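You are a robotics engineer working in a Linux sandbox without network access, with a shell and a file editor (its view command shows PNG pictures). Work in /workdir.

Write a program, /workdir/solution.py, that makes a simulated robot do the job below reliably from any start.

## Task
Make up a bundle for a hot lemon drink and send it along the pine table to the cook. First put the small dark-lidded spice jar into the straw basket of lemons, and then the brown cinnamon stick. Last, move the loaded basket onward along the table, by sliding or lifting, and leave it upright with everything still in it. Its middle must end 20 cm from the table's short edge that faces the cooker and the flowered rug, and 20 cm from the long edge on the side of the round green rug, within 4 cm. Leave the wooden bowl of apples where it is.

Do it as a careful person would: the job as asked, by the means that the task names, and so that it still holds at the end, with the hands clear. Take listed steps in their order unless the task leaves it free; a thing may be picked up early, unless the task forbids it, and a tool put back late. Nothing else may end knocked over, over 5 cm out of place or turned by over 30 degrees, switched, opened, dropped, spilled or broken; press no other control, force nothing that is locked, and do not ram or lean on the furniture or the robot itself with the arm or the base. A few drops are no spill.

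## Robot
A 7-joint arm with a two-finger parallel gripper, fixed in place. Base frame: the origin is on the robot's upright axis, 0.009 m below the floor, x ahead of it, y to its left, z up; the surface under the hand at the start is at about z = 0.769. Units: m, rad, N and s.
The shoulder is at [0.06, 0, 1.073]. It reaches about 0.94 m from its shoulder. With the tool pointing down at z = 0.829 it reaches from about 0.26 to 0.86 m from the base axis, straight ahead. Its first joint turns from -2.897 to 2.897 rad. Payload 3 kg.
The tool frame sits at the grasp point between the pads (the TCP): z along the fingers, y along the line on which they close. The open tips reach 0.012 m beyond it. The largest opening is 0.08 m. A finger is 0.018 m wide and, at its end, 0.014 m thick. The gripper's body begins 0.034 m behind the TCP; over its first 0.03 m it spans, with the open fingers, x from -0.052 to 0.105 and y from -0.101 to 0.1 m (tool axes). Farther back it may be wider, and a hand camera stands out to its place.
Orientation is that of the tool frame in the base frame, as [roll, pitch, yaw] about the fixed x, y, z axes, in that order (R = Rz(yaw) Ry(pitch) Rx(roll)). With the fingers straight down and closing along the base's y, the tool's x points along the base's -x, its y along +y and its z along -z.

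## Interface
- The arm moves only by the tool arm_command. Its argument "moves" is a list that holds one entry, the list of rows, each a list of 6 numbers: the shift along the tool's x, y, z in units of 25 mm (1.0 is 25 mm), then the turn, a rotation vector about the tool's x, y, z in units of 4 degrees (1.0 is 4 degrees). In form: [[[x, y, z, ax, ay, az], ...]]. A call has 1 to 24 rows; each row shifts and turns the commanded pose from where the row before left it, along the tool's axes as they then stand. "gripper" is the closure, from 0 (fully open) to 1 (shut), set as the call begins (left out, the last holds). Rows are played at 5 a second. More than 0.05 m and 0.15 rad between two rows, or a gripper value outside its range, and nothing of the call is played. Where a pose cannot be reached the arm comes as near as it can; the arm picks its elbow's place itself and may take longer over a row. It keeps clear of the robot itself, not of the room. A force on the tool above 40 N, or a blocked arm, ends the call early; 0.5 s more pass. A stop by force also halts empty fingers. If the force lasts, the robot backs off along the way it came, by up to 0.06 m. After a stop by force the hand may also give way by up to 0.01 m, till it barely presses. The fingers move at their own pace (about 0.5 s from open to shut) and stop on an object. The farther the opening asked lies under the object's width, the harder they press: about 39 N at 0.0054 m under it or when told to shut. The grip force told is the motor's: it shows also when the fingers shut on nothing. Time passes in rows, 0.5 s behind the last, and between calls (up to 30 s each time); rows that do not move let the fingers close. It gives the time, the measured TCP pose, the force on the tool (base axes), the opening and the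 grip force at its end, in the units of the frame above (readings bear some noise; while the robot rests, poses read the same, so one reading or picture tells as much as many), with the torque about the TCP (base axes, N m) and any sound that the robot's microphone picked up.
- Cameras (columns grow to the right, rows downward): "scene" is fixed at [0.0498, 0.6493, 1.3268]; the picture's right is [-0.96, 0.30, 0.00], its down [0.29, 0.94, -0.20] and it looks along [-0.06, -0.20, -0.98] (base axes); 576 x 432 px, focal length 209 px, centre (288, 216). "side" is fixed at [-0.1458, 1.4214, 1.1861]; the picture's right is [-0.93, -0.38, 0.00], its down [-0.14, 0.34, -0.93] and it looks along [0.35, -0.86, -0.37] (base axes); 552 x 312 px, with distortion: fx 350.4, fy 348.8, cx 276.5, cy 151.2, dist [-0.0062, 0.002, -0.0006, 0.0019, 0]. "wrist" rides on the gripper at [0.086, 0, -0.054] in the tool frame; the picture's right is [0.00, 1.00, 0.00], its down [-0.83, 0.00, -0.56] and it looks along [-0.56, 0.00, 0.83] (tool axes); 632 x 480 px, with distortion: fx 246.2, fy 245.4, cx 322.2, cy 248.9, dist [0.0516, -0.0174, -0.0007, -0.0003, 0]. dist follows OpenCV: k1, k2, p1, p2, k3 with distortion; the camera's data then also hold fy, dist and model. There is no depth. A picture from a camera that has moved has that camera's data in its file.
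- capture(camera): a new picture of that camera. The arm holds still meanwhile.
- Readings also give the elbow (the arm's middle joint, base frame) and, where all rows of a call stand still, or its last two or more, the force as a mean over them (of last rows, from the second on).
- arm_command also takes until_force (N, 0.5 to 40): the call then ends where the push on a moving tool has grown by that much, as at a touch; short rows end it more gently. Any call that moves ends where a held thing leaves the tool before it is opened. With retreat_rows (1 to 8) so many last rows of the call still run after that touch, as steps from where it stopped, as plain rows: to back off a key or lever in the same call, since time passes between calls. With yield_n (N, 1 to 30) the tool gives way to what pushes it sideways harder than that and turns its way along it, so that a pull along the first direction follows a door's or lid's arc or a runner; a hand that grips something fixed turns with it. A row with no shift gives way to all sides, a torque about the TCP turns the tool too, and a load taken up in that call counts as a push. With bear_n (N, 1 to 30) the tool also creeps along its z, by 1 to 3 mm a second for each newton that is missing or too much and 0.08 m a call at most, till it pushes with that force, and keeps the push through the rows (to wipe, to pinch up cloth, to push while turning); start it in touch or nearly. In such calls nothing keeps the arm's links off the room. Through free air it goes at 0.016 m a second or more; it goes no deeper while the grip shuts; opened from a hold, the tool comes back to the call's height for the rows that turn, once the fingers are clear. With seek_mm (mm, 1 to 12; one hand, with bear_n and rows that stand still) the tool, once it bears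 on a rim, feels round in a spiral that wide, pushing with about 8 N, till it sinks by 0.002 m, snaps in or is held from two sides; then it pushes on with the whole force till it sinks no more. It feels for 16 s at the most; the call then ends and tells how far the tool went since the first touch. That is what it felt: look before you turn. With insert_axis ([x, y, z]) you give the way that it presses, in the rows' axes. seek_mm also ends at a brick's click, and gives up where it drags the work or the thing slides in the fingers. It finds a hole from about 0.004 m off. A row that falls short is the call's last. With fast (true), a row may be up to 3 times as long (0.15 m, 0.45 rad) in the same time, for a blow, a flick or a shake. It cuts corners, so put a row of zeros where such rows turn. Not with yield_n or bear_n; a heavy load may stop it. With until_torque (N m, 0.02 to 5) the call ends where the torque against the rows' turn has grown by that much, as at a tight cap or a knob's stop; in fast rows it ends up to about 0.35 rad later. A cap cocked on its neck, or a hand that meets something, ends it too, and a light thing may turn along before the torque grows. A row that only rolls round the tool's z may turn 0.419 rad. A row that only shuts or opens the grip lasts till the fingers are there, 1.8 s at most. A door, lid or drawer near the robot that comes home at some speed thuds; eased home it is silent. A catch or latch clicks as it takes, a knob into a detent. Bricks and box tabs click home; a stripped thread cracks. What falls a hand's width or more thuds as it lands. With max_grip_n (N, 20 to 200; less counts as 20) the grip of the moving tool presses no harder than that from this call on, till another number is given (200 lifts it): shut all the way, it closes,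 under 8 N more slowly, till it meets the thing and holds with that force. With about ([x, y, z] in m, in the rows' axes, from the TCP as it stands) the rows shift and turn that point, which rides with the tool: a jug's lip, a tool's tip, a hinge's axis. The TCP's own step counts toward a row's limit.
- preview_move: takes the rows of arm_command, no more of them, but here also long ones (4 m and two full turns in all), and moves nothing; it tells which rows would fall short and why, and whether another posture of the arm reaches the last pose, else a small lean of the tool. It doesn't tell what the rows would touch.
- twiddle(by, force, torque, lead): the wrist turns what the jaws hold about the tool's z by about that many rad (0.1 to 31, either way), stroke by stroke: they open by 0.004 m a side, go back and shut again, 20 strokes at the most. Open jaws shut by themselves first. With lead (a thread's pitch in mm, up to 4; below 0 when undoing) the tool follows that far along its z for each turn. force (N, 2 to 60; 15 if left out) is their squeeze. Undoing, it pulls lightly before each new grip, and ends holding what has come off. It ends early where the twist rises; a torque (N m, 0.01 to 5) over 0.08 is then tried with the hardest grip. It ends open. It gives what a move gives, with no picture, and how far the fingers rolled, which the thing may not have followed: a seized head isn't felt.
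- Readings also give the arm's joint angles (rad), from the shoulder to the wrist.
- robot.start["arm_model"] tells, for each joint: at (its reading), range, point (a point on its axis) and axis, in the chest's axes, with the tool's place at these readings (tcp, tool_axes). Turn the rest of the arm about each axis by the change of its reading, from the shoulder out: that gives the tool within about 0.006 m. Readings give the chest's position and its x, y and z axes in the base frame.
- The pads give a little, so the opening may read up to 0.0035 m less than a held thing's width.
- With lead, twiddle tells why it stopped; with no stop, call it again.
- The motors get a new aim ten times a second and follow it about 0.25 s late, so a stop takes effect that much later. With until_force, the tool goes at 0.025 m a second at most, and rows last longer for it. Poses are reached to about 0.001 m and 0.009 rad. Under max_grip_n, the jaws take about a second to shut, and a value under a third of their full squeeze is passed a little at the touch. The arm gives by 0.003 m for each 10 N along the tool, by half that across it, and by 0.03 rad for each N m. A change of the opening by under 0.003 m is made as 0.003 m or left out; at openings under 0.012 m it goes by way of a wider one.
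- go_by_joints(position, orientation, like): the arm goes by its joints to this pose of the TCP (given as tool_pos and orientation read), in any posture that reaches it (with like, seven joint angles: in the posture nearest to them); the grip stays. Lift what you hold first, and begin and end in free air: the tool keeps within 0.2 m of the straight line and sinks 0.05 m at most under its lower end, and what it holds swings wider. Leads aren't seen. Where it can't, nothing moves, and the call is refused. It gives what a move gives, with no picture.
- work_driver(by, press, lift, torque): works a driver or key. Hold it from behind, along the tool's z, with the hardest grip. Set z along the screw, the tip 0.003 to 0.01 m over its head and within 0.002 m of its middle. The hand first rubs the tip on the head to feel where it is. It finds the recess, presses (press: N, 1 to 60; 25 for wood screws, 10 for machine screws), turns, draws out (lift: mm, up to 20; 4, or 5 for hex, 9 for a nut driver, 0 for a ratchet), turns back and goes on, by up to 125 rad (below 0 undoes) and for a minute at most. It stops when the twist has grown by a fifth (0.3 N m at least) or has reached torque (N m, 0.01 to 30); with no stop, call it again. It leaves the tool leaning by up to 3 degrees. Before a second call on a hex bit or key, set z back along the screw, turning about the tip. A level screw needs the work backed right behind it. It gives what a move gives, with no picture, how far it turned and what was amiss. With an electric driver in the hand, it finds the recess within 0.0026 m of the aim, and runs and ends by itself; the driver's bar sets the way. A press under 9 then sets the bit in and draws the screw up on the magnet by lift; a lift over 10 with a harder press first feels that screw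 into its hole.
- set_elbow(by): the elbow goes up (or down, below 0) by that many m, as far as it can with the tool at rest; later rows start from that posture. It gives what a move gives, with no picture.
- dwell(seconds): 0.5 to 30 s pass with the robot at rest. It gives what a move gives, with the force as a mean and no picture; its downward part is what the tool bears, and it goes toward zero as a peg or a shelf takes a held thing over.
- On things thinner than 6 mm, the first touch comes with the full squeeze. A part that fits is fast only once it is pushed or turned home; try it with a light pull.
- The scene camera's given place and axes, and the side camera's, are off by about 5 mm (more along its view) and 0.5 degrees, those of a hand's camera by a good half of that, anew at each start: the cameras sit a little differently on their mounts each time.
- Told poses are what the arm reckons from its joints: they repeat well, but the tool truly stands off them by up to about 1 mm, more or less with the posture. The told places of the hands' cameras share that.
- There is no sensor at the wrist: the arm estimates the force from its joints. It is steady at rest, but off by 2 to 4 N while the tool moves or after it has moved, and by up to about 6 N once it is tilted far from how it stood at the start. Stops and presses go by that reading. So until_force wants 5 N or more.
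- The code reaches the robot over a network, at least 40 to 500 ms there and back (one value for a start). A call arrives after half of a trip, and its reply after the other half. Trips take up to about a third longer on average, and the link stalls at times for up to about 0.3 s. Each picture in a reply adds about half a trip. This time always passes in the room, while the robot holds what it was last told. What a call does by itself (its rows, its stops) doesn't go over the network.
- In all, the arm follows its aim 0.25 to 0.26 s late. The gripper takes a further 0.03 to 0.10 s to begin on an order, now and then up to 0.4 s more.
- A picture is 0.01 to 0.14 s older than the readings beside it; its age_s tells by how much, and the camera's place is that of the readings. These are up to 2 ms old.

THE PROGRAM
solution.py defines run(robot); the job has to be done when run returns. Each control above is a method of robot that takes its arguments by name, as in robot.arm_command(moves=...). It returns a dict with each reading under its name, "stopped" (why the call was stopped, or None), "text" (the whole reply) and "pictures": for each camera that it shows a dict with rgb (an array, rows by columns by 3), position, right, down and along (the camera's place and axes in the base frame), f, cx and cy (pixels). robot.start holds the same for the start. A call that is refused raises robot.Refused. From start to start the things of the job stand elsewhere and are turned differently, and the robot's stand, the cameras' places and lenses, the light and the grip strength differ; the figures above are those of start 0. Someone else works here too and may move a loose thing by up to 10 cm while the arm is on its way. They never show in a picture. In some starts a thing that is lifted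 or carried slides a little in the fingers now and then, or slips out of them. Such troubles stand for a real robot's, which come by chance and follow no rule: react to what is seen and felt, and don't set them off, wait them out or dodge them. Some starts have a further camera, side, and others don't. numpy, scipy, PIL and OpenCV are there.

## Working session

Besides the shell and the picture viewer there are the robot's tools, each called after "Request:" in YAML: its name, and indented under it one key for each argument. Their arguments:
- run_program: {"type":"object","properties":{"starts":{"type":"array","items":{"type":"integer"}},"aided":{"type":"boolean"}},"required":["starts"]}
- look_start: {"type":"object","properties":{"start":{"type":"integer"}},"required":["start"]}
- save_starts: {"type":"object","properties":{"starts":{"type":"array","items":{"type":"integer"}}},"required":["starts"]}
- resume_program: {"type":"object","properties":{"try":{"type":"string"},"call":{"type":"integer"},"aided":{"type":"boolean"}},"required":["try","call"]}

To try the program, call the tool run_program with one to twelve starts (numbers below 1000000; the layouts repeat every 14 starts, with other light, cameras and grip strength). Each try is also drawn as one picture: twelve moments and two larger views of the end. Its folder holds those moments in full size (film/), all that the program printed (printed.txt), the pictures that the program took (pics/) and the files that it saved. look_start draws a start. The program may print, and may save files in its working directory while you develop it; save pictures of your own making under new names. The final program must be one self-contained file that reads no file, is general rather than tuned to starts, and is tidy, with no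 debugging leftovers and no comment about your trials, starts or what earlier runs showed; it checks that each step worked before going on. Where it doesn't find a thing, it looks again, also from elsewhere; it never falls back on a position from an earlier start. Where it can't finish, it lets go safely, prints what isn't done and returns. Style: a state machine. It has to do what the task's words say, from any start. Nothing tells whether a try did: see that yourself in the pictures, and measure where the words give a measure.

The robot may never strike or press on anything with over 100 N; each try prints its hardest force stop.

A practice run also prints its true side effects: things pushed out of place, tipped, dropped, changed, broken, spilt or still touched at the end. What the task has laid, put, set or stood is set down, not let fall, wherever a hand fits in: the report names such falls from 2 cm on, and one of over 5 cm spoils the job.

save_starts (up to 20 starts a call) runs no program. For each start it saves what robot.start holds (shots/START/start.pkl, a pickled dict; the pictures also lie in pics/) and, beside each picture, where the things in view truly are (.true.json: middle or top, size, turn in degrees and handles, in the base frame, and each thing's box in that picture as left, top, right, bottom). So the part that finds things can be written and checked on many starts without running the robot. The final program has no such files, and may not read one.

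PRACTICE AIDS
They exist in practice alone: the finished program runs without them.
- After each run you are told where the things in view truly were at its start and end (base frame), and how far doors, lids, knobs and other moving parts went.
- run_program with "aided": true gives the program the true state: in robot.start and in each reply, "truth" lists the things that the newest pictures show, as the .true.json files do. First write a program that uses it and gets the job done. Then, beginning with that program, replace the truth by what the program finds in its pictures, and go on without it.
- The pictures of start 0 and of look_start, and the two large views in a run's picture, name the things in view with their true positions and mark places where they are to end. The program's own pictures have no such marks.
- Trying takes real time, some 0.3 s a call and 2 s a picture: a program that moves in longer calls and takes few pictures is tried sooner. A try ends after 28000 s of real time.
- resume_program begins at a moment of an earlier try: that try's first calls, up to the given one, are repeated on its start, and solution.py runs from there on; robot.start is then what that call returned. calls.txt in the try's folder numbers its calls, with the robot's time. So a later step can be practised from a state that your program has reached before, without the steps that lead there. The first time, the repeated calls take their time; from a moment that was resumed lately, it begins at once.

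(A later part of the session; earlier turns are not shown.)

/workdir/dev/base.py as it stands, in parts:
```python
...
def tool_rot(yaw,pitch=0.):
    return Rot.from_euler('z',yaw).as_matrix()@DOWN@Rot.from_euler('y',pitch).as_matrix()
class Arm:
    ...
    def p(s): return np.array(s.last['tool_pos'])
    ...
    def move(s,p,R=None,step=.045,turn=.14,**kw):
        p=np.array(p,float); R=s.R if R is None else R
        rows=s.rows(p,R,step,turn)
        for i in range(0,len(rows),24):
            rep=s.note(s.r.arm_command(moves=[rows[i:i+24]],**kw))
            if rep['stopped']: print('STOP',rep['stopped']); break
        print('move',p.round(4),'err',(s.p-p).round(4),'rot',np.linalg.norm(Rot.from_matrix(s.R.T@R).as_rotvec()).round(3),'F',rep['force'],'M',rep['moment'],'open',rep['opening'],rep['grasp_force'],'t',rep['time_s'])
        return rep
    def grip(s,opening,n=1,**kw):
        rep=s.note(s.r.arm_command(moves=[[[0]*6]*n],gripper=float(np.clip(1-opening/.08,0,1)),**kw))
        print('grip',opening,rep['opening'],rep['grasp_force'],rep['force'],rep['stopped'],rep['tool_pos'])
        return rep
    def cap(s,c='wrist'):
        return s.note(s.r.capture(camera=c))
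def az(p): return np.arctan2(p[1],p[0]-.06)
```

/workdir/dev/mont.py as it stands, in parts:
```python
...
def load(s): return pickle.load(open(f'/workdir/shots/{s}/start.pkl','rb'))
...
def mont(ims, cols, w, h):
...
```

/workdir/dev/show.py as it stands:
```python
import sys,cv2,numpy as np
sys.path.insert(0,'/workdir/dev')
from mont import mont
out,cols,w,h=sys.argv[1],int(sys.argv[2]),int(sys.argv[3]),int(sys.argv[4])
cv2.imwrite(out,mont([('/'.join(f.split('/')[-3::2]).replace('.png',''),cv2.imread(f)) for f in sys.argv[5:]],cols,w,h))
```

View /workdir/tmp/a.png

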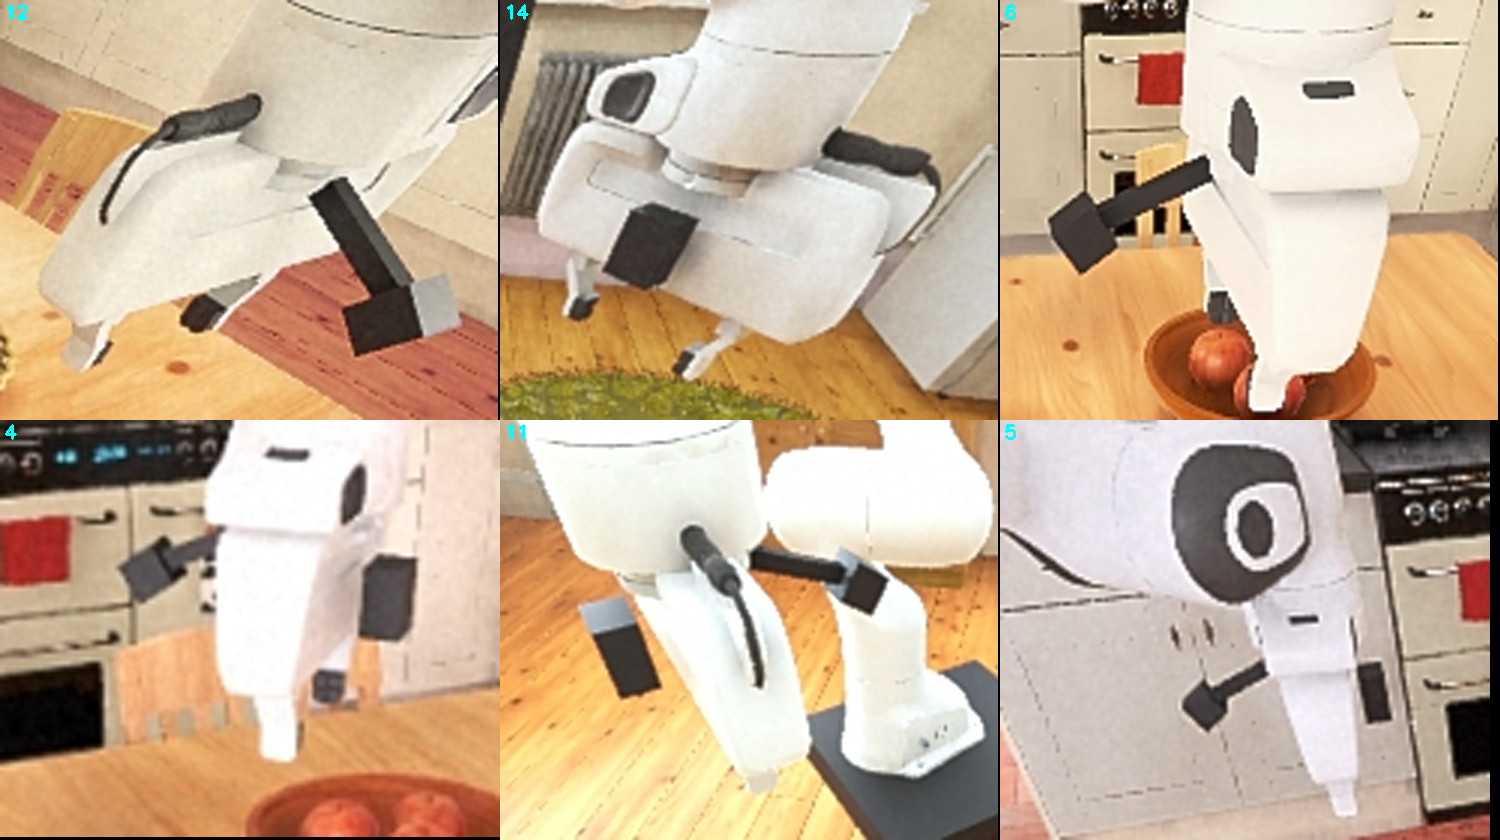

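```bash
cd /workdir; cat > dev/plan0.py <<'E'
import numpy as np, cv2
res=.001; N=300
xs=(np.arange(2*N+1)-N)*res; X,Y=np.meshgrid(xs,xs)
L=[(.067,-.008,48,.081,.058),(-.049,.045,-168,.079,.056),(.013,-.065,-24,.078,.056),(.027,.061,120,.078,.056),(-.059,-.032,-96,.076,.054)]
r=np.hypot(X,Y)
H=np.where(r<.122,np.interp(r,[0,.096,.110],[.005,.005,.052]),0)
for x,y,a,l,w in L:
    c,s=np.cos(np.radians(a)),np.sin(np.radians(a))
    q=(((X-x)*c+(Y-y)*s)/(l/2-.003))**2+((-(X-x)*s+(Y-y)*c)/(w/2))**2
    H=np.where(q<1,np.maximum(H,.005+w/2*(1+np.sqrt(np.clip(1-q,0,1)))),H)
D=cv2.distanceTransform((H<.008).astype(np.uint8)*(r<.1),cv2.DIST_L2,5)
i=np.unravel_index(D.argmax(),D.shape); print('gap',D.max(),X[i],Y[i])
H=np.where(np.hypot(X-X[i],Y-Y[i])<.022,.09,H).astype(np.float32)
H2=H[::2,::2]; X2=X[::2,::2];Y2=Y[::2,::2]
def kern(x0,x1,hy,a):
    n=int(np.hypot(max(abs(x0),abs(x1)),hy)/.002)+1
    g=np.arange(-n,n+1)*.002; U,V=np.meshgrid(g,g); c,s=np.cos(a),np.sin(a)
    u=U*c+V*s; v=-U*s+V*c
    return ((u>=x0)&(u<=x1)&(abs(v)<=hy)).astype(np.uint8)
out=[]
m=.001
for g in [0,-.014,.014,-.028,.028]:
  best=[]
  for a in np.radians(np.arange(0,360,10)):
    parts=[(g-.04,g+.04,.006+m,-.013),(-.009-m,.009+m,.022+m,-.012),(-.011,.011,.034,.012),(-.022,.022,.1,.034),(-.03,.03,.1,.055),(-.054,0,.022,.055),(.068,.107,.018,.044)]
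    T=np.max([cv2.dilate(H2,kern(*p[:3],a))-p[3] for p in parts],0)
    T[np.hypot(X2,Y2)>.1]=9
    j=np.unravel_index(T.argmin(),T.shape); best.append((round(float(T[j]),4),round(np.degrees(a)),round(X2[j],3),round(Y2[j],3)))
  best.sort(); print(g,best[:6]); out.append((g,best[0]))
im=cv2.applyColorMap((H/.09*255).astype(np.uint8),cv2.COLORMAP_VIRIDIS)[150:451,150:451]; im=cv2.resize(im,None,fx=2,fy=2)
for g,(t,a,x,y) in out:
    d=np.array([np.cos(np.radians(a)),np.sin(np.radians(a))]); p=np.array([x,y])
    f=lambda p:tuple(int(v) for v in (p*2000+300))
    cv2.line(im,f(p+d*(g-.04)),f(p+d*(g+.04)),(0,0,255),2); cv2.circle(im,f(p),5,(255,255,255),-1)
cv2.imwrite('tmp/a.png',im)
E
python3 dev/plan0.py | sed 's/np.float64//g'
```

```text
gap 35.753494 0.0 0.0
0 [(0.062, 160, (-0.042), (-0.074)), (0.062, 340, (-0.042), (-0.074)), (0.0621, 90, (-0.086), (0.004)), (0.0621, 270, (-0.086), (0.004)), (0.0639, 50, (0.06), (-0.062)), (0.0639, 230, (0.06), (-0.062))]
-0.014 [(0.0607, 340, (-0.034), (-0.078)), (0.061, 250, (-0.036), (-0.074)), (0.061, 270, (-0.086), (0.004)), (0.0611, 150, (-0.034), (-0.076)), (0.0614, 300, (0.072), (0.046)), (0.0615, 240, (-0.034), (-0.074))]
0.014 [(0.0607, 160, (-0.034), (-0.078)), (0.061, 70, (-0.036), (-0.074)), (0.061, 90, (-0.086), (0.004)), (0.0611, 330, (-0.034), (-0.076)), (0.0613, 0, (-0.082), (0.008)), (0.0614, 120, (0.072), (0.046))]
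-0.028 [(0.0481, 40, (0.078), (0.048)), (0.0497, 250, (-0.04), (-0.082)), (0.0504, 180, (-0.092), (0.01)), (0.0518, 110, (-0.02), (0.088)), (0.0531, 320, (0.066), (-0.064)), (0.0548, 240, (-0.046), (-0.082))]
0.028 [(0.0481, 220, (0.078), (0.048)), (0.049, 0, (-0.092), (0.01)), (0.0497, 70, (-0.04), (-0.082)), (0.0518, 290, (-0.02), (0.088)), (0.0531, 140, (0.066), (-0.064)), (0.0548, 60, (-0.046), (-0.082))]
```

View /workdir/tmp/a.png

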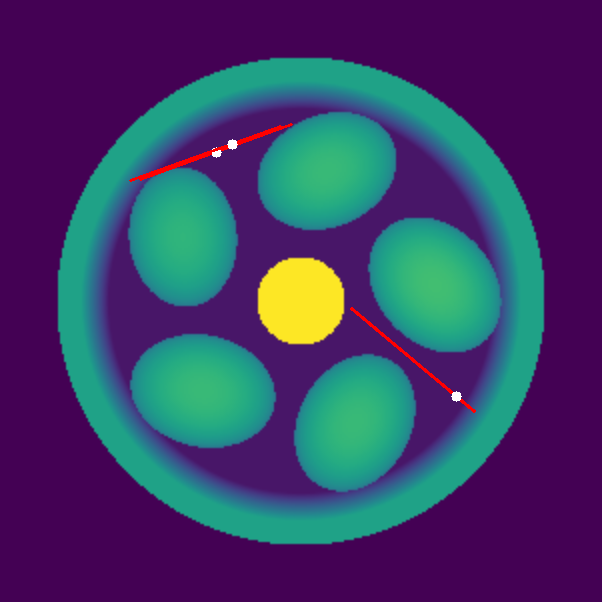

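```bash
cd /workdir; cat dev/base.py - > solution.py <<'E'
def unit(a): return np.array([np.cos(a),np.sin(a)])
def wrap(a,per=2*np.pi): return (a+per/2)%per-per/2
def P(xy,z): return np.array([xy[0],xy[1],z])
def brief(rep):
    print('   TRUTH',[(t['name'][:6],t['centre'],t['yaw'],t['tilt']) for t in rep['truth'] if 'centre' in t and 'apple' not in t['name']])
def run(robot):
    a=Arm(robot); T=a.truth
    z=T['pine table']['top'][2]; ty=np.radians(T['pine table']['yaw']); u=unit(ty); v=unit(ty+np.pi/2)
    corner=np.array(T['pine table']['top'][:2])-.171*u+.609*v
    b=np.array(T['straw basket']['centre'][:2]); tb=az(b)
    gap=ty+np.radians(195)
    j=np.array(T['cloves jar']['centre'][:2])
    a.move(P(j,z+.2),tool_rot(az(j))); brief(a.cap()); j=np.array(T['cloves jar']['centre'][:2])
    a.move(P(j,z+.12)); a.move(P(j,z+.072),step=.015); a.grip(0); a.cap()
    a.move(P(j,z+.15),step=.02); a.cap()
    q=b-.009*unit(gap)
    a.move(P(q,z+.15),tool_rot(tb),step=.03); a.move(P(q,z+.09),tool_rot(tb),step=.01); a.cap()
    a.move(P(q,z+.072),tool_rot(tb),step=.002,until_force=5); a.grip(.06); a.move(P(q,z+.2),step=.02); brief(a.cap())
    s=np.array(T['cinnamon quill']['centre'][:2])
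    a.move(P(s,z+.2),tool_rot(az(s))); brief(a.cap()); s=np.array(T['cinnamon quill']['centre'][:2])
    sy=np.radians(T['cinnamon quill']['yaw']+90); sy=az(s)+wrap(sy-az(s),np.pi); L=T['cinnamon quill']['size'][1]
    g=s-(L/2-.011)*unit(sy)
    a.move(P(g,z+.06),tool_rot(sy),gripper=.55); a.cap(); a.move(P(g,z+.025),tool_rot(sy),step=.01)
    a.move(P(g,z+.005),tool_rot(sy),step=.0015,until_force=5); a.move(a.p+[0,0,.002]); a.grip(0,max_grip_n=20); a.cap()
    a.move(P(g,z+.125),step=.02); brief(a.cap())
    q=b+(.016+L-.011)*unit(gap); R=tool_rot(gap+np.pi)
    a.move(P(q,z+.125),R,step=.03); a.cap(); a.move(P(q,z+.075),R,step=.01); a.cap()
    a.move(P(q,z+.02),R,step=.003,until_force=5); brief(a.cap()); a.cap('side')
    a.grip(.018); brief(a.cap()); a.move(P(q,z+.15),R,step=.01); a.move(P(b,z+.18),tool_rot(tb),gripper=0,max_grip_n=200); brief(a.cap())
    b=np.array(T['straw basket']['centre'][:2]); rad=np.mean(T['straw basket']['size'][:2])/2
    ga=ty+np.radians(180+80); d=unit(ga)
    R=Rot.from_rotvec(np.radians(18)*P(unit(ga+np.pi/2),0)).as_matrix()@tool_rot(ga+np.pi/2)
    off=(rad-.011)*d
    a.move(P(b+off,z+.04)-.09*R[:,2],R,gripper=.55); a.cap(); a.move(P(b+off,z+.04),R,step=.005,until_force=6); a.cap(); a.grip(0); brief(a.cap())
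    b1=b+u*(.115-(b-corner)@u); b2=corner+.115*u-.36*v; b3=corner+.2*u-.2*v
    for w in [(b+b1)/2,b1,(b1+b2)/2,b2,b3]:
        a.move(P(w+off,z+.04),R,step=.012); print('want',w); brief(a.cap())
    a.grip(.036); a.move(a.p-.1*R[:,2],R,step=.015); brief(a.cap())
E
```

```text
(no output)
```

Request:
run_program:
  starts: [0]
  aided: true

```text
start 0: the program ran to its end; ended at 84 s after 57 calls; force stops 2, the hardest at 44 N; side effects: none; picture: runs/003_start0/film.png
truly, at the start (base frame, m): cloves jar middle [0.349, 0.284, 0.812], turned 106.0 degrees; straw basket middle [0.554, 0.555, 0.796], turned 45.0 degrees; cinnamon quill middle [0.038, 0.572, 0.775], turned -116.0 degrees; pine table top [0.25, 0.489, 0.769], turned 45.0 degrees; red apple middle [0.29, 0.714, 0.836], turned -175.0 degrees; red apple middle [0.376, 0.683, 0.838], turned -45.0 degrees; teak fruit bowl middle [0.341, 0.718, 0.813], turned 45.0 degrees
truly, at the end (base frame, m): cloves jar middle [0.017, 0.772, 0.817], turned 107.0 degrees; straw basket middle [0.009, 0.762, 0.796], turned 35.0 degrees; cinnamon quill middle [-0.116, 0.668, 0.775], turned -98.0 degrees; pine table top [0.25, 0.489, 0.769], turned 45.0 degrees; lemon middle [0.012, 0.699, 0.801], turned -40.0 degrees; lemon middle [0.071, 0.744, 0.803], turned 39.0 degrees; lemon middle [-0.06, 0.751, 0.801], turned -114.0 degrees; lemon middle [0.035, 0.82, 0.801], turned 116.0 degrees; red apple middle [0.29, 0.714, 0.836], turned -175.0 degrees; lemon middle [-0.042, 0.814, 0.802], turned -168.0 degrees; teak fruit bowl middle [0.341, 0.718, 0.813], turned 45.0 degrees; red apple middle [0.376, 0.683, 0.838], turned -45.0 degrees; red apple middle [0.362, 0.763, 0.836],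 turned 65.0 degrees
0.803], -169.0, 0)]
move [0.2452 0.3874 0.809 ] err [ 0.0038 -0.0028  0.0098] rot 0.015 F [5.7, -2.4, 24.9] M [-0.65, -0.01, 0.01] open 0.0082 39.6 t 70.9
want [0.18186723 0.47793681]
   TRUTH [('cloves', [0.208, 0.501, 0.817], 107.0, 0), ('straw ', [0.2, 0.491, 0.796], 35.0, 0), ('cinnam', [-0.013, 0.618, 0.775], -117.0, 0), ('lemon', [0.203, 0.428, 0.801], -40.0, 0), ('lemon', [0.262, 0.473, 0.803], 39.0, 0), ('lemon', [0.131, 0.48, 0.801], -114.0, 0), ('lemon', [0.226, 0.549, 0.802], 116.0, 0), ('lemon', [0.149, 0.542, 0.803], -168.0, 0), ('teak f', [0.341, 0.718, 0.813], 45.0, 0)]
move [0.0977 0.535  0.809 ] err [0.0005 0.001  0.0097] rot 0.016 F [4.9, -7.8, 36.5] M [-0.41, -0.31, -0.03] open 0.0083 39.2 t 75.5
want [0.03433243 0.62547161]
   TRUTH [('cloves', [0.057, 0.652, 0.817], 107.0, 0), ('straw ', [0.049, 0.642, 0.796], 35.0, 0), ('cinnam', [-0.1, 0.661, 0.775], -103.0, 0), ('lemon', [0.052, 0.579, 0.801], -40.0, 0), ('lemon', [0.111, 0.624, 0.803], 39.0, 0), ('lemon', [-0.02, 0.631, 0.801], -114.0, 0), ('lemon', [0.075, 0.7, 0.802], 116.0, 0), ('lemon', [-0.002, 0.693, 0.803], -168.0, 0), ('teak f', [0.341, 0.718, 0.813], 45.0, 0)]
STOP stopped in row 13: the force on the tool passed its limit at 44 N (the readings are from after the stop); the commanded pose is now the measured one
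move [0.0447 0.7082 0.809 ] err [ 0.0132 -0.052   0.0092] rot 0.013 F [0.5, -2.3, 4.2] M [-0.34, -0.25, -0.02] open 0.0082 38.8 t 79.0
want [-0.01870058  0.79871277]
   TRUTH [('cloves', [0.017, 0.772, 0.817], 107.0, 0), ('straw ', [0.009, 0.762, 0.796], 35.0, 0), ('cinnam', [-0.116, 0.668, 0.775], -98.0, 0), ('lemon', [0.012, 0.7, 0.801], -40.0, 0), ('lemon', [0.071, 0.744, 0.803], 39.0, 0), ('lemon', [-0.06, 0.752, 0.801], -114.0, 0), ('lemon', [0.035, 0.821, 0.801], 116.0, 0), ('lemon', [-0.042, 0.814, 0.802], -168.0, 0), ('teak f', [0.341, 0.718, 0.813], 45.0, 0)]
grip 0.036 0.0358 0.2 [0.0, 1.7, -1.6] None [0.058, 0.6564, 0.8181]
move [0.0757 0.6311 0.9132] err [ 0.0015 -0.0012 -0.0024] rot 0.032 F [1.4, 1.5, -1.5] M [0.05, 0.21, 0.06] open 0.0358 0.0 t 83.4
   TRUTH [('cloves', [0.017, 0.772, 0.817], 107.0, 0), ('straw ', [0.009, 0.762, 0.796], 35.0, 0), ('cinnam', [-0.116, 0.668, 0.775], -98.0, 0), ('lemon', [0.012, 0.699, 0.801], -40.0, 0), ('lemon', [0.071, 0.744, 0.803], 39.0, 0), ('lemon', [-0.06, 0.751, 0.801], -114.0, 0), ('lemon', [0.035, 0.82, 0.801], 116.0, 0), ('lemon', [-0.042, 0.814, 0.802], -168.0, 0), ('teak f', [0.341, 0.718, 0.813], 45.0, 0)]
```

```bash
cd /workdir; sed -E "s/\('(lemon|teak f)'[^)]*\),? ?//g" runs/003_start0/printed.txt | cut -c1-210 | head -48
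```

```text
move [0.349 0.284 0.969] err [ 0.0001 -0.0002  0.0001] rot 0.002 F [0.1, 0.2, -0.6] M [-0.02, -0.01, 0.1] open 0.08 0.1 t 2.6
   TRUTH [('cloves', [0.349, 0.284, 0.812], 106.0, 0), ('straw ', [0.554, 0.555, 0.796], 45.0, 0), ('cinnam', [0.038, 0.572, 0.775], -116.0, 0), ]
move [0.349 0.284 0.889] err [-0.0002  0.0004  0.0003] rot 0.002 F [0.8, 1.2, 0.0] M [-0.09, 0.07, -0.05] open 0.08 0.1 t 4.0
move [0.349 0.284 0.841] err [-0.0001 -0.0005 -0.0005] rot 0.0 F [0.3, -0.2, -0.3] M [0.06, 0.11, 0.08] open 0.08 0.0 t 5.5
grip 0 0.044 38.7 [0.5, 0.1, -0.5] None [0.3489, 0.2835, 0.8407]
move [0.349 0.284 0.919] err [-0.0007  0.0004  0.0008] rot 0.0 F [-0.5, 0.8, -1.8] M [-0.14, -0.01, -0.02] open 0.044 40.0 t 8.9
move [0.5585 0.5628 0.919 ] err [ 0.0011 -0.0006 -0.0012] rot 0.005 F [-1.1, -0.4, -1.2] M [0.21, -0.13, 0.01] open 0.044 39.1 t 12.3
move [0.5585 0.5628 0.859 ] err [ 0.0003  0.0003 -0.0002] rot 0.005 F [0.3, -0.9, -2.3] M [0.11, 0.19, 0.08] open 0.044 38.8 t 14.2
STOP stopped in row 9: the force on the tool changed by as much as was asked; the commanded pose now lies on the row's line, as far along as the tool got
move [0.5585 0.5628 0.841 ] err [0.0001 0.0007 0.0046] rot 0.005 F [1.0, -0.2, 0.9] M [-0.08, 0.12, 0.05] open 0.044 38.9 t 17.1
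grip 0.06 0.06 0.0 [0.9, 0.2, 0.3] None [0.5586, 0.5635, 0.8455]
move [0.5585 0.5628 0.969 ] err [-0.0001 -0.0003  0.0001] rot 0.0 F [0.5, 0.6, -0.1] M [-0.09, 0.07, 0.0] open 0.06 0.1 t 20.3
   TRUTH [('cloves', [0.559, 0.563, 0.817], 110.0, 0), ('straw ', [0.554, 0.555, 0.796], 45.0, 0), ('cinnam', [0.038, 0.572, 0.775], -116.0, 0), ]
move [0.038 0.572 0.969] err [-0.0008  0.0007 -0.0008] rot 0.004 F [-0.4, 0.7, -0.2] M [-0.07, 0.0, 0.07] open 0.06 0.1 t 23.6
   TRUTH [('cloves', [0.559, 0.563, 0.817], 110.0, 0), ('straw ', [0.554, 0.555, 0.796], 45.0, 0), ('cinnam', [0.038, 0.572, 0.775], -116.0, 0), ]
move [0.0636 0.5595 0.829 ] err [ 0.0007 -0.0006 -0.0001] rot 0.003 F [0.0, 0.5, -0.9] M [-0.07, 0.02, 0.0] open 0.036 0.0 t 26.2
move [0.0636 0.5595 0.794 ] err [-0.0003  0.0001  0.0001] rot 0.008 F [0.5, 1.1, 0.3] M [-0.05, 0.13, -0.02] open 0.036 0.0 t 28.1
STOP stopped in row 12: the force on the tool changed by as much as was asked; the commanded pose now lies on the row's line, as far along as the tool got
move [0.0636 0.5595 0.774 ] err [-0.0003  0.0004  0.0076] rot 0.003 F [0.0, 0.1, 0.4] M [-0.03, 0.01, 0.1] open 0.0359 0.1 t 31.1
move [0.0633 0.5599 0.7836] err [0.0003 0.0001 0.0003] rot 0.0 F [1.4, -0.6, -1.3] M [0.14, 0.12, -0.03] open 0.036 0.2 t 32.0
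grip 0 0.0 0.0 [1.4, -0.6, -1.3] None [0.0635, 0.56, 0.7837]
move [0.0636 0.5595 0.894 ] err [-0.0006 -0.0009  0.0005] rot 0.002 F [0.3, -0.1, -1.0] M [0.04, 0.11, -0.02] open 0.0 0.0 t 36.3
   TRUTH [('cloves', [0.559, 0.563, 0.817], 110.0, 0), ('straw ', [0.554, 0.555, 0.796], 45.0, 0), ('cinnam', [-0.013, 0.618, 0.775], -117.0, 0), ]
move [0.512  0.4823 0.894 ] err [-0.0001 -0.0003  0.0018] rot 0.007 F [0.5, 1.1, -0.2] M [0.01, -0.01, -0.09] open 0.0 0.0 t 40.4
move [0.512  0.4823 0.844 ] err [ 0.0004 -0.0007 -0.0007] rot 0.006 F [-0.3, -0.1, -0.4] M [0.04, -0.02, 0.0] open 0.0 0.0 t 42.6
STOP stopped in row 10: the force on the tool changed by as much as was asked; the commanded pose now lies on the row's line, as far along as the tool got
move [0.512  0.4823 0.789 ] err [0.0008 0.     0.0318] rot 0.006 F [0.8, 0.2, -0.7] M [-0.02, 0.17, -0.02] open 0.0 0.2 t 45.6
   TRUTH [('cloves', [0.559, 0.563, 0.817], 110.0, 0), ('straw ', [0.554, 0.555, 0.796], 45.0, 0), ('cinnam', [-0.013, 0.618, 0.775], -117.0, 0), ]
grip 0.018 0.018 0.1 [0.5, 0.3, -0.9] None [0.513, 0.4823, 0.8211]
   TRUTH [('cloves', [0.559, 0.563, 0.817], 110.0, 0), ('straw ', [0.554, 0.555, 0.796], 45.0, 0), ('cinnam', [-0.013, 0.618, 0.775], -117.0, 0), ]
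move [0.512  0.4823 0.919 ] err [-0.0004 -0.0007  0.0003] rot 0.002 F [0.5, -0.8, -0.6] M [0.15, -0.07, -0.06] open 0.018 0.1 t 50.2
move [0.554 0.555 0.949] err [-0.0002 -0.0008 -0.    ] rot 0.005 F [0.2, 0.9, 0.1] M [0.04, -0.03, 0.06] open 0.08 0.1 t 51.3
   TRUTH [('cloves', [0.559, 0.563, 0.817], 110.0, 0), ('straw ', [0.554, 0.555, 0.796], 45.0, 0), ('cinnam', [-0.013, 0.618, 0.775], -117.0, 0), ]
move [0.6333 0.4417 0.8946] err [ 0.0005  0.0014 -0.0002] rot 0.012 F [1.7, 1.5, -1.2] M [-0.08, 0.25, 0.17] open 0.036 0.1 t 53.1
STOP stopped in row 18: the force on the tool changed by as much as was asked; the commanded pose now lies on the row's line, as far along as the tool got
move [0.6174 0.4645 0.809 ] err [ 0.0026 -0.0035  0.0109] rot 0.003 F [0.2, 0.3, -0.3] M [0.15, 0.19, 0.06] open 0.036 0.1 t 57.7
grip 0 0.008 39.1 [0.5, 2.4, 0.2] None [0.6198, 0.461, 0.8201]
   TRUTH [('cloves', [0.578, 0.577, 0.817], 107.0, 0), ('straw ', [0.57, 0.567, 0.796], 35.0, 0), ('cinnam', [-0.013, 0.618, 0.775], -117.0, 0), ]
move [0.5051 0.3522 0.809 ] err [0.0038 0.0011 0.0108] rot 0.015 F [5.5, 5.2, 18.7] M [-0.51, 0.07, -0.21] open 0.0079 39.2 t 62.9
want [0.44170101 0.44270101]
   TRUTH [('cloves', [0.469, 0.47, 0.819], 106.0, 1), ('straw ', [0.461, 0.46, 0.797], 34.0, 1), ('cinnam', [-0.013, 0.618, 0.775], -117.0, 0), ]
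STOP stopped in row 13: the force on the tool passed its limit at 43 N (the readings are from after the stop); the commanded pose is now the measured one
move [0.3928 0.2399 0.809 ] err [0.0255 0.0209 0.0098] rot 0.004 F [-1.7, 4.2, 9.2] M [-0.38, 0.07, 0.03] open 0.0083 38.9 t 66.3
want [0.32940202 0.33040202]
   TRUTH [('cloves', [0.378, 0.377, 0.817], 106.0, 0), ('straw ', [0.37, 0.367, 0.796], 35.0, 0), ('cinnam', [-0.013, 0.618, 0.775], -117.0, 0), ]
move [0.2452 0.3874 0.809 ] err [ 0.0038 -0.0028  0.0098] rot 0.015 F [5.7, -2.4, 24.9] M [-0.65, -0.01, 0.01] open 0.0082 39.6 t 70.9
want [0.18186723 0.47793681]
   TRUTH [('cloves', [0.208, 0.501, 0.817], 107.0, 0), ('straw ', [0.2, 0.491, 0.796], 35.0, 0), ('cinnam', [-0.013, 0.618, 0.775], -117.0, 0), ]
```

View /workdir/runs/003_start0/film.png

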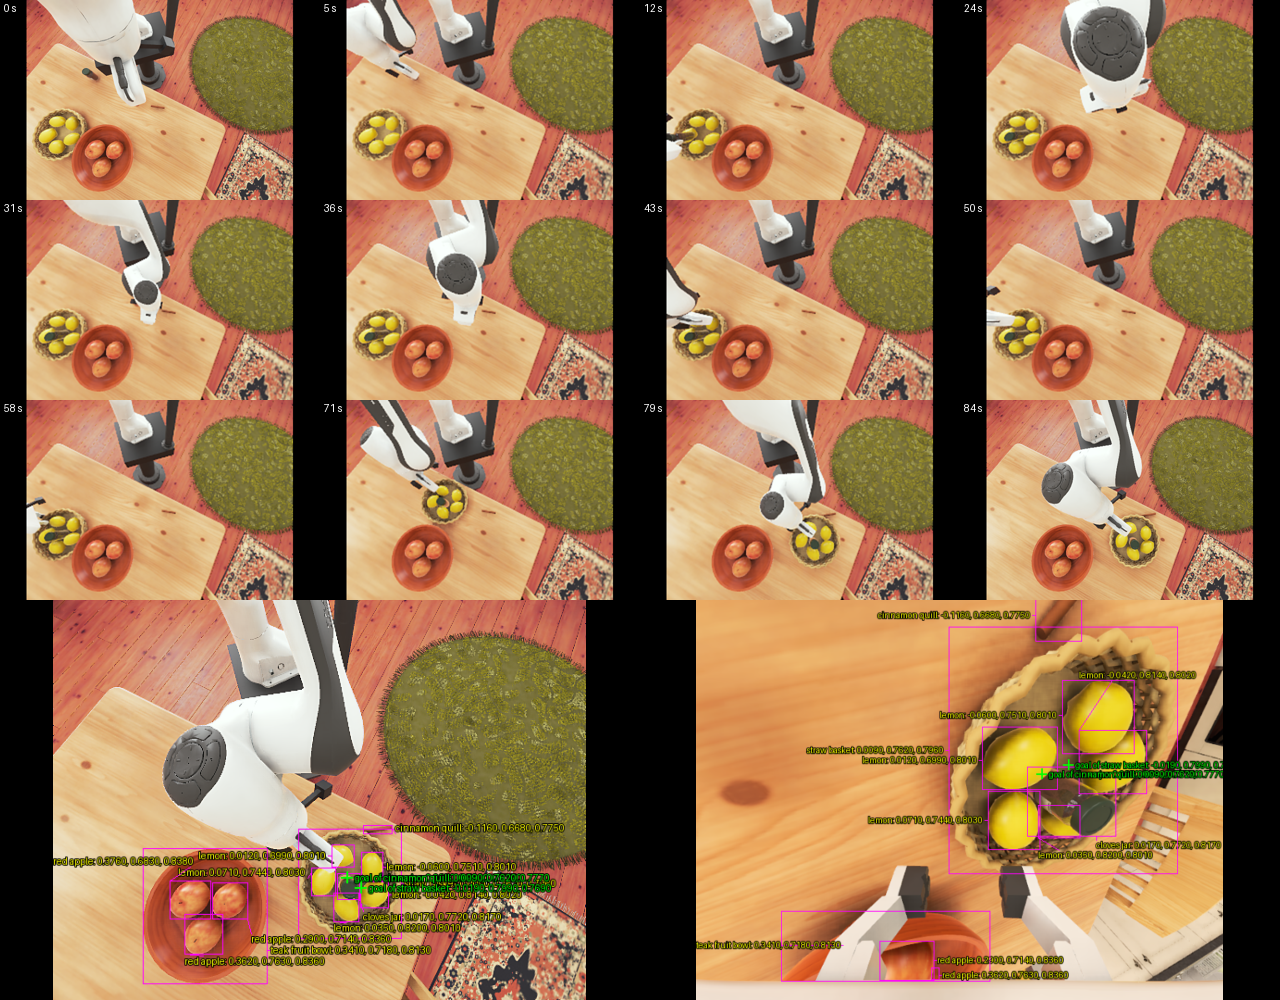

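```bash
cd /workdir; ls runs/003_start0/pics/*.png | xargs -n1 basename | tr '\n' ' '; f=($(ls runs/003_start0/pics/*.png | tail -n +4)); python3 dev/show.py tmp/a.png 3 632 480 ${f[2]} ${f[6]} ${f[10]} ${f[11]} ${f[12]} ${f[14]} ${f[15]} ${f[16]} ${f[17]}
```

```text
000_scene.png 000_side.png 000_wrist.png 002_wrist.png 007_wrist.png 009_wrist.png 013_wrist.png 018_wrist.png 021_wrist.png 023_wrist.png 029_wrist.png 032_wrist.png 034_wrist.png 037_wrist.png 039_wrist.png 040_side.png 042_wrist.png 046_wrist.png 048_wrist.png 051_wrist.png 053_wrist.png 056_wrist.png 058_wrist.png 061_wrist.png 063_wrist.png 066_wrist.png 069_wrist.png 
```

View /workdir/tmp/a.png

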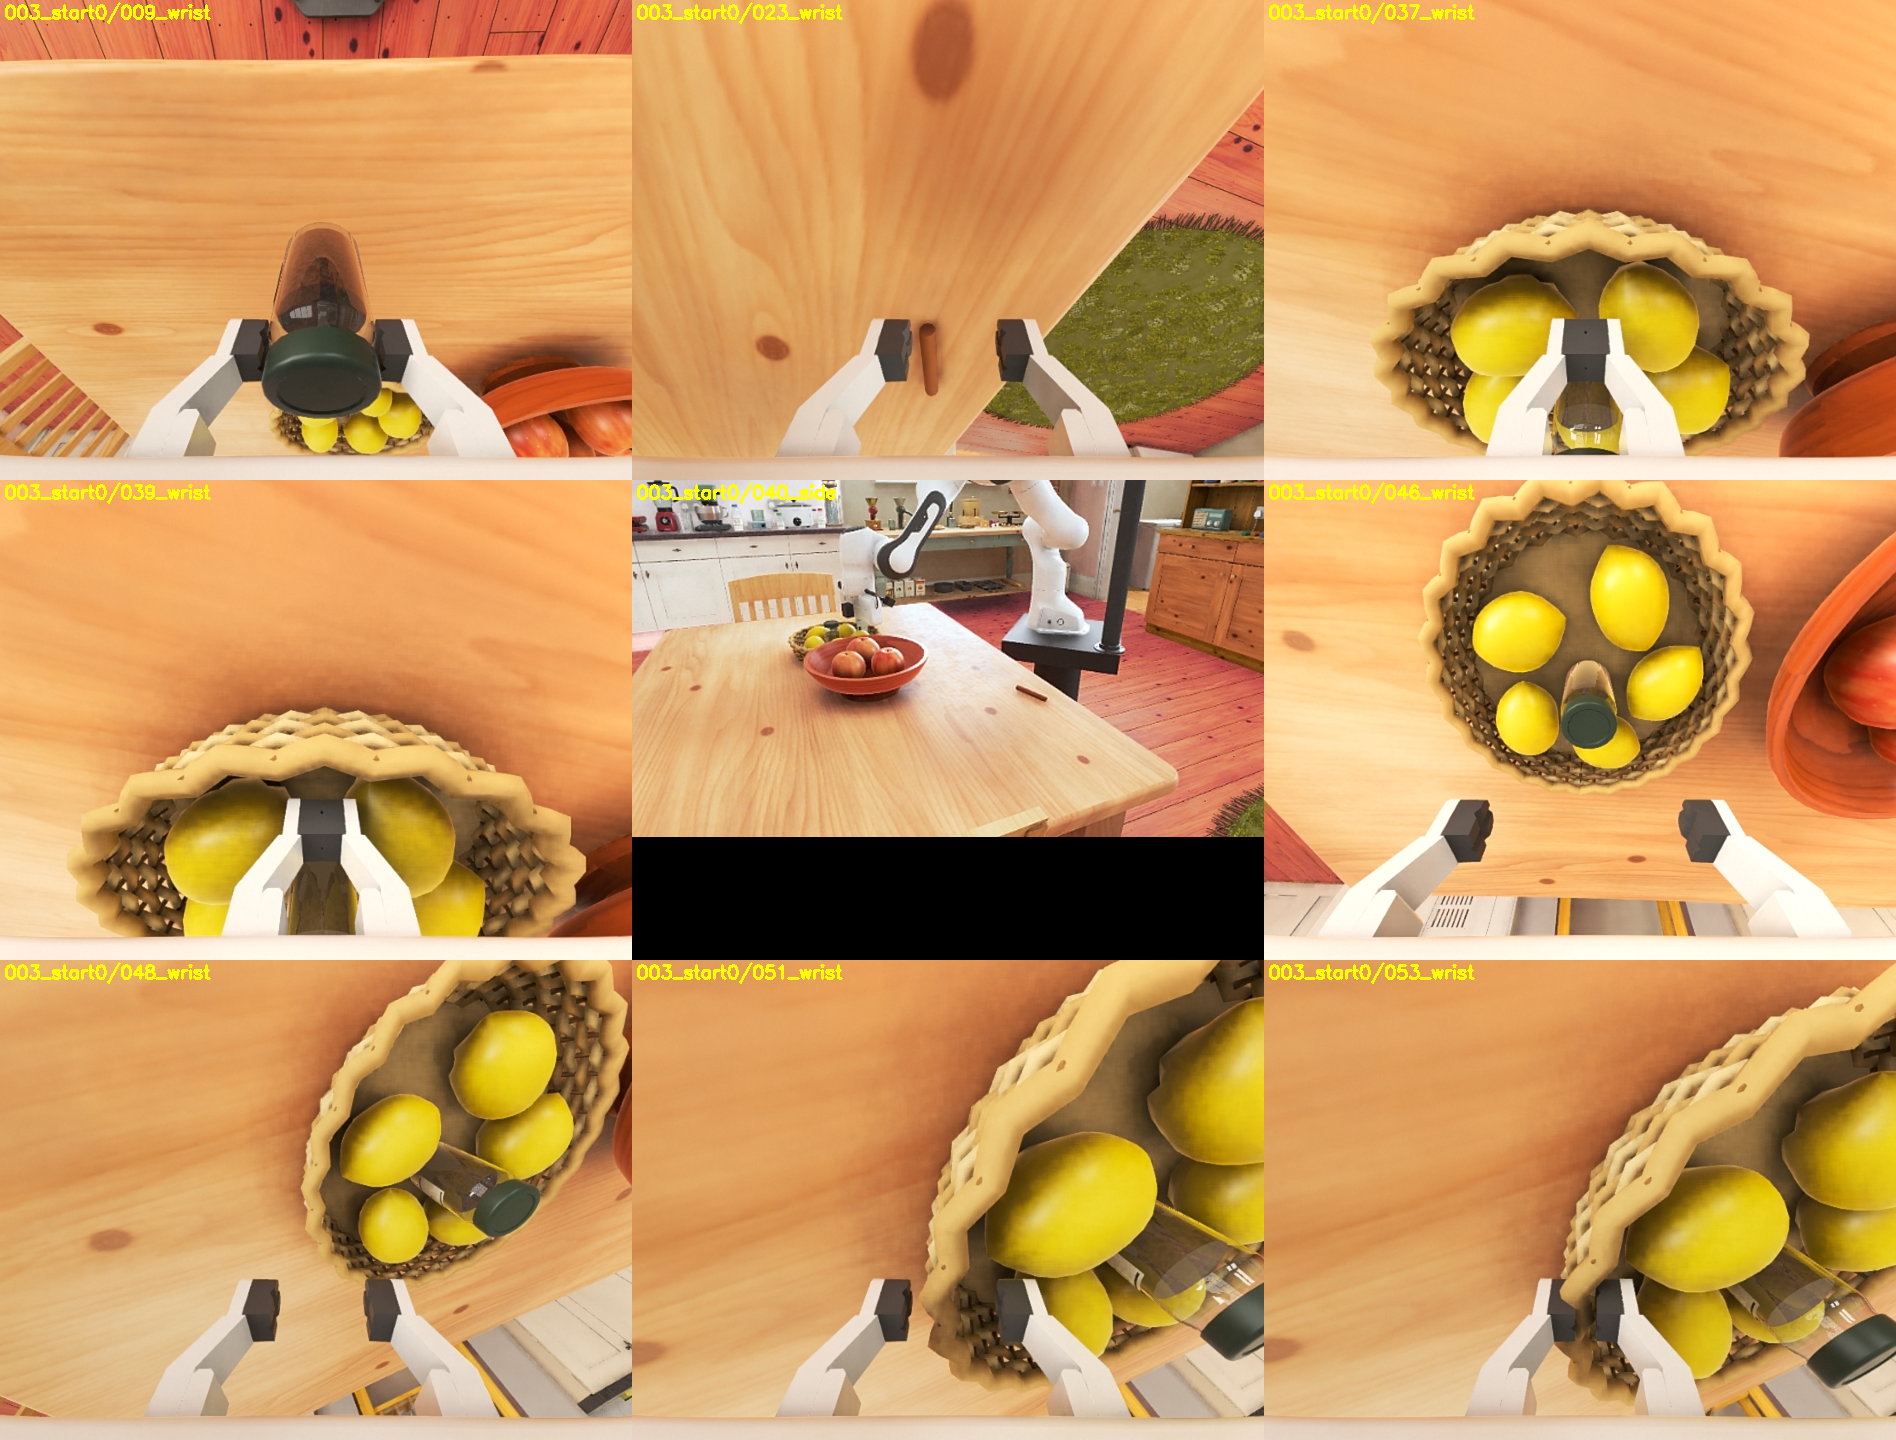

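```bash
cd /workdir; grep TRUTH runs/003_start0/printed.txt | python3 -c "
import sys
for i,l in enumerate(sys.stdin):
    t=eval(l.split('TRUTH')[1]); 
    if i in (3,4,5,6,7): print(i,sorted([(x[1],x[2],x[3]) for x in t if x[0] in('lemon','straw ')]))
"
```

```text
3 [([0.495, 0.523, 0.801], -96.0, 0), ([0.554, 0.555, 0.796], 45.0, 0)]
4 [([0.495, 0.524, 0.801], -96.0, 0), ([0.505, 0.6, 0.802], -168.0, 0), ([0.554, 0.555, 0.796], 45.0, 0), ([0.567, 0.49, 0.801], -24.0, 0), ([0.581, 0.616, 0.801], 120.0, 0), ([0.621, 0.547, 0.803], 48.0, 0)]
5 [([0.489, 0.53, 0.801], -104.0, 0), ([0.505, 0.6, 0.802], -168.0, 0), ([0.554, 0.555, 0.796], 45.0, 0), ([0.567, 0.49, 0.801], -24.0, 0), ([0.581, 0.616, 0.801], 120.0, 0), ([0.621, 0.547, 0.803], 48.0, 0)]
6 [([0.489, 0.53, 0.801], -104.0, 0), ([0.505, 0.6, 0.802], -168.0, 0), ([0.554, 0.555, 0.796], 45.0, 0), ([0.567, 0.49, 0.801], -24.0, 0), ([0.581, 0.616, 0.801], 120.0, 0), ([0.621, 0.547, 0.803], 48.0, 0)]
7 [([0.501, 0.556, 0.801], -114.0, 0), ([0.519, 0.619, 0.802], -168.0, 0), ([0.57, 0.567, 0.796], 35.0, 0), ([0.573, 0.504, 0.801], -40.0, 0), ([0.596, 0.625, 0.801], 116.0, 0), ([0.632, 0.549, 0.803], 39.0, 0)]
```

```bash
cd /workdir; cat > dev/pads.py <<'E'
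import sys; sys.path.insert(0,'dev')
from mont import *
from scipy.spatial.transform import Rotation as Rot
ims=[]
for s in range(20):
    d=load(s); w=d['pictures']['wrist']; R=Rot.from_euler('xyz',d['orientation']).as_matrix()
    print(s,(R.T@(w['position']-d['tool_pos'])).round(4),(R.T@w['along']).round(3),(R.T@w['right']).round(3),w['f'],w['cx'],w['cy'],w['dist'][:2])
    ims.append((s,w['rgb'][300:400,160:480]))
cv2.imwrite('tmp/a.png',mont(ims,3,640,200)[...,::-1])
E
python3 dev/pads.py
```

```text
0 [ 0.0871  0.0006 -0.0533] [-0.562  0.     0.827] [0. 1. 0.] 246.2 322.2 248.9 [ 0.0516 -0.0174]
1 [ 0.0873  0.0006 -0.0533] [-0.563 -0.001  0.827] [-0.001  1.     0.   ] 246.2 322.2 248.9 [ 0.0516 -0.0174]
2 [ 0.0872  0.0003 -0.0533] [-0.561 -0.001  0.828] [0.001 1.    0.001] 246.2 322.2 248.9 [ 0.0516 -0.0174]
3 [ 0.0872  0.0005 -0.0534] [-0.562  0.     0.827] [-0.001  1.    -0.001] 246.2 322.2 248.9 [ 0.0516 -0.0174]
4 [ 0.087   0.0003 -0.0533] [-0.562  0.002  0.827] [ 0.001  1.    -0.002] 246.2 322.2 248.9 [ 0.0516 -0.0174]
5 [ 0.087   0.0003 -0.0533] [-0.563 -0.     0.826] [-0.  1.  0.] 246.2 322.2 248.9 [ 0.0516 -0.0174]
6 [ 0.0873  0.0004 -0.0534] [-0.562 -0.     0.827] [0. 1. 0.] 246.2 322.2 248.9 [ 0.0516 -0.0174]
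7 [ 0.0872  0.0004 -0.0535] [-0.564 -0.001  0.826] [-0.     1.     0.001] 246.2 322.2 248.9 [ 0.0516 -0.0174]
8 [ 0.087   0.0004 -0.0534] [-0.562 -0.     0.827] [-0.001  1.    -0.   ] 246.2 322.2 248.9 [ 0.0516 -0.0174]
9 [ 0.0871  0.0002 -0.0534] [-0.562  0.001  0.827] [0.002 1.    0.   ] 246.2 322.2 248.9 [ 0.0516 -0.0174]
10 [ 0.0871  0.0003 -0.0535] [-0.564  0.001  0.826] [ 0.001  1.    -0.001] 246.2 322.2 248.9 [ 0.0516 -0.0174]
11 [ 0.0867  0.0004 -0.0533] [-0.562  0.001  0.827] [ 0.     1.    -0.001] 246.2 322.2 248.9 [ 0.0516 -0.0174]
12 [ 0.0872  0.     -0.0534] [-0.563  0.002  0.826] [ 0.002  1.    -0.001] 246.2 322.2 248.9 [ 0.0516 -0.0174]
13 [ 0.0871  0.0005 -0.0535] [-0.561  0.     0.828] [-0.002  1.    -0.001] 246.2 322.2 248.9 [ 0.0516 -0.0174]
14 [ 0.0871  0.0005 -0.0535] [-0.561 -0.001  0.828] [-0.002  1.     0.001] 246.2 322.2 248.9 [ 0.0516 -0.0174]
15 [ 0.0869  0.0003 -0.0535] [-0.563 -0.     0.826] [-0.001  1.    -0.   ] 246.2 322.2 248.9 [ 0.0516 -0.0174]
16 [ 0.087   0.0005 -0.0539] [-0.563 -0.     0.827] [0. 1. 0.] 246.2 322.2 248.9 [ 0.0516 -0.0174]
17 [ 0.0872  0.0005 -0.0536] [-0.561 -0.003  0.828] [-0.001  1.     0.003] 246.2 322.2 248.9 [ 0.0516 -0.0174]
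18 [ 0.0871  0.0004 -0.0535] [-0.563 -0.001  0.826] [0.001 1.    0.002] 246.2 322.2 248.9 [ 0.0516 -0.0174]
19 [ 0.087   0.0006 -0.0534] [-0.562  0.001  0.827] [-0.001  1.    -0.002] 246.2 322.2 248.9 [ 0.0516 -0.0174]
```

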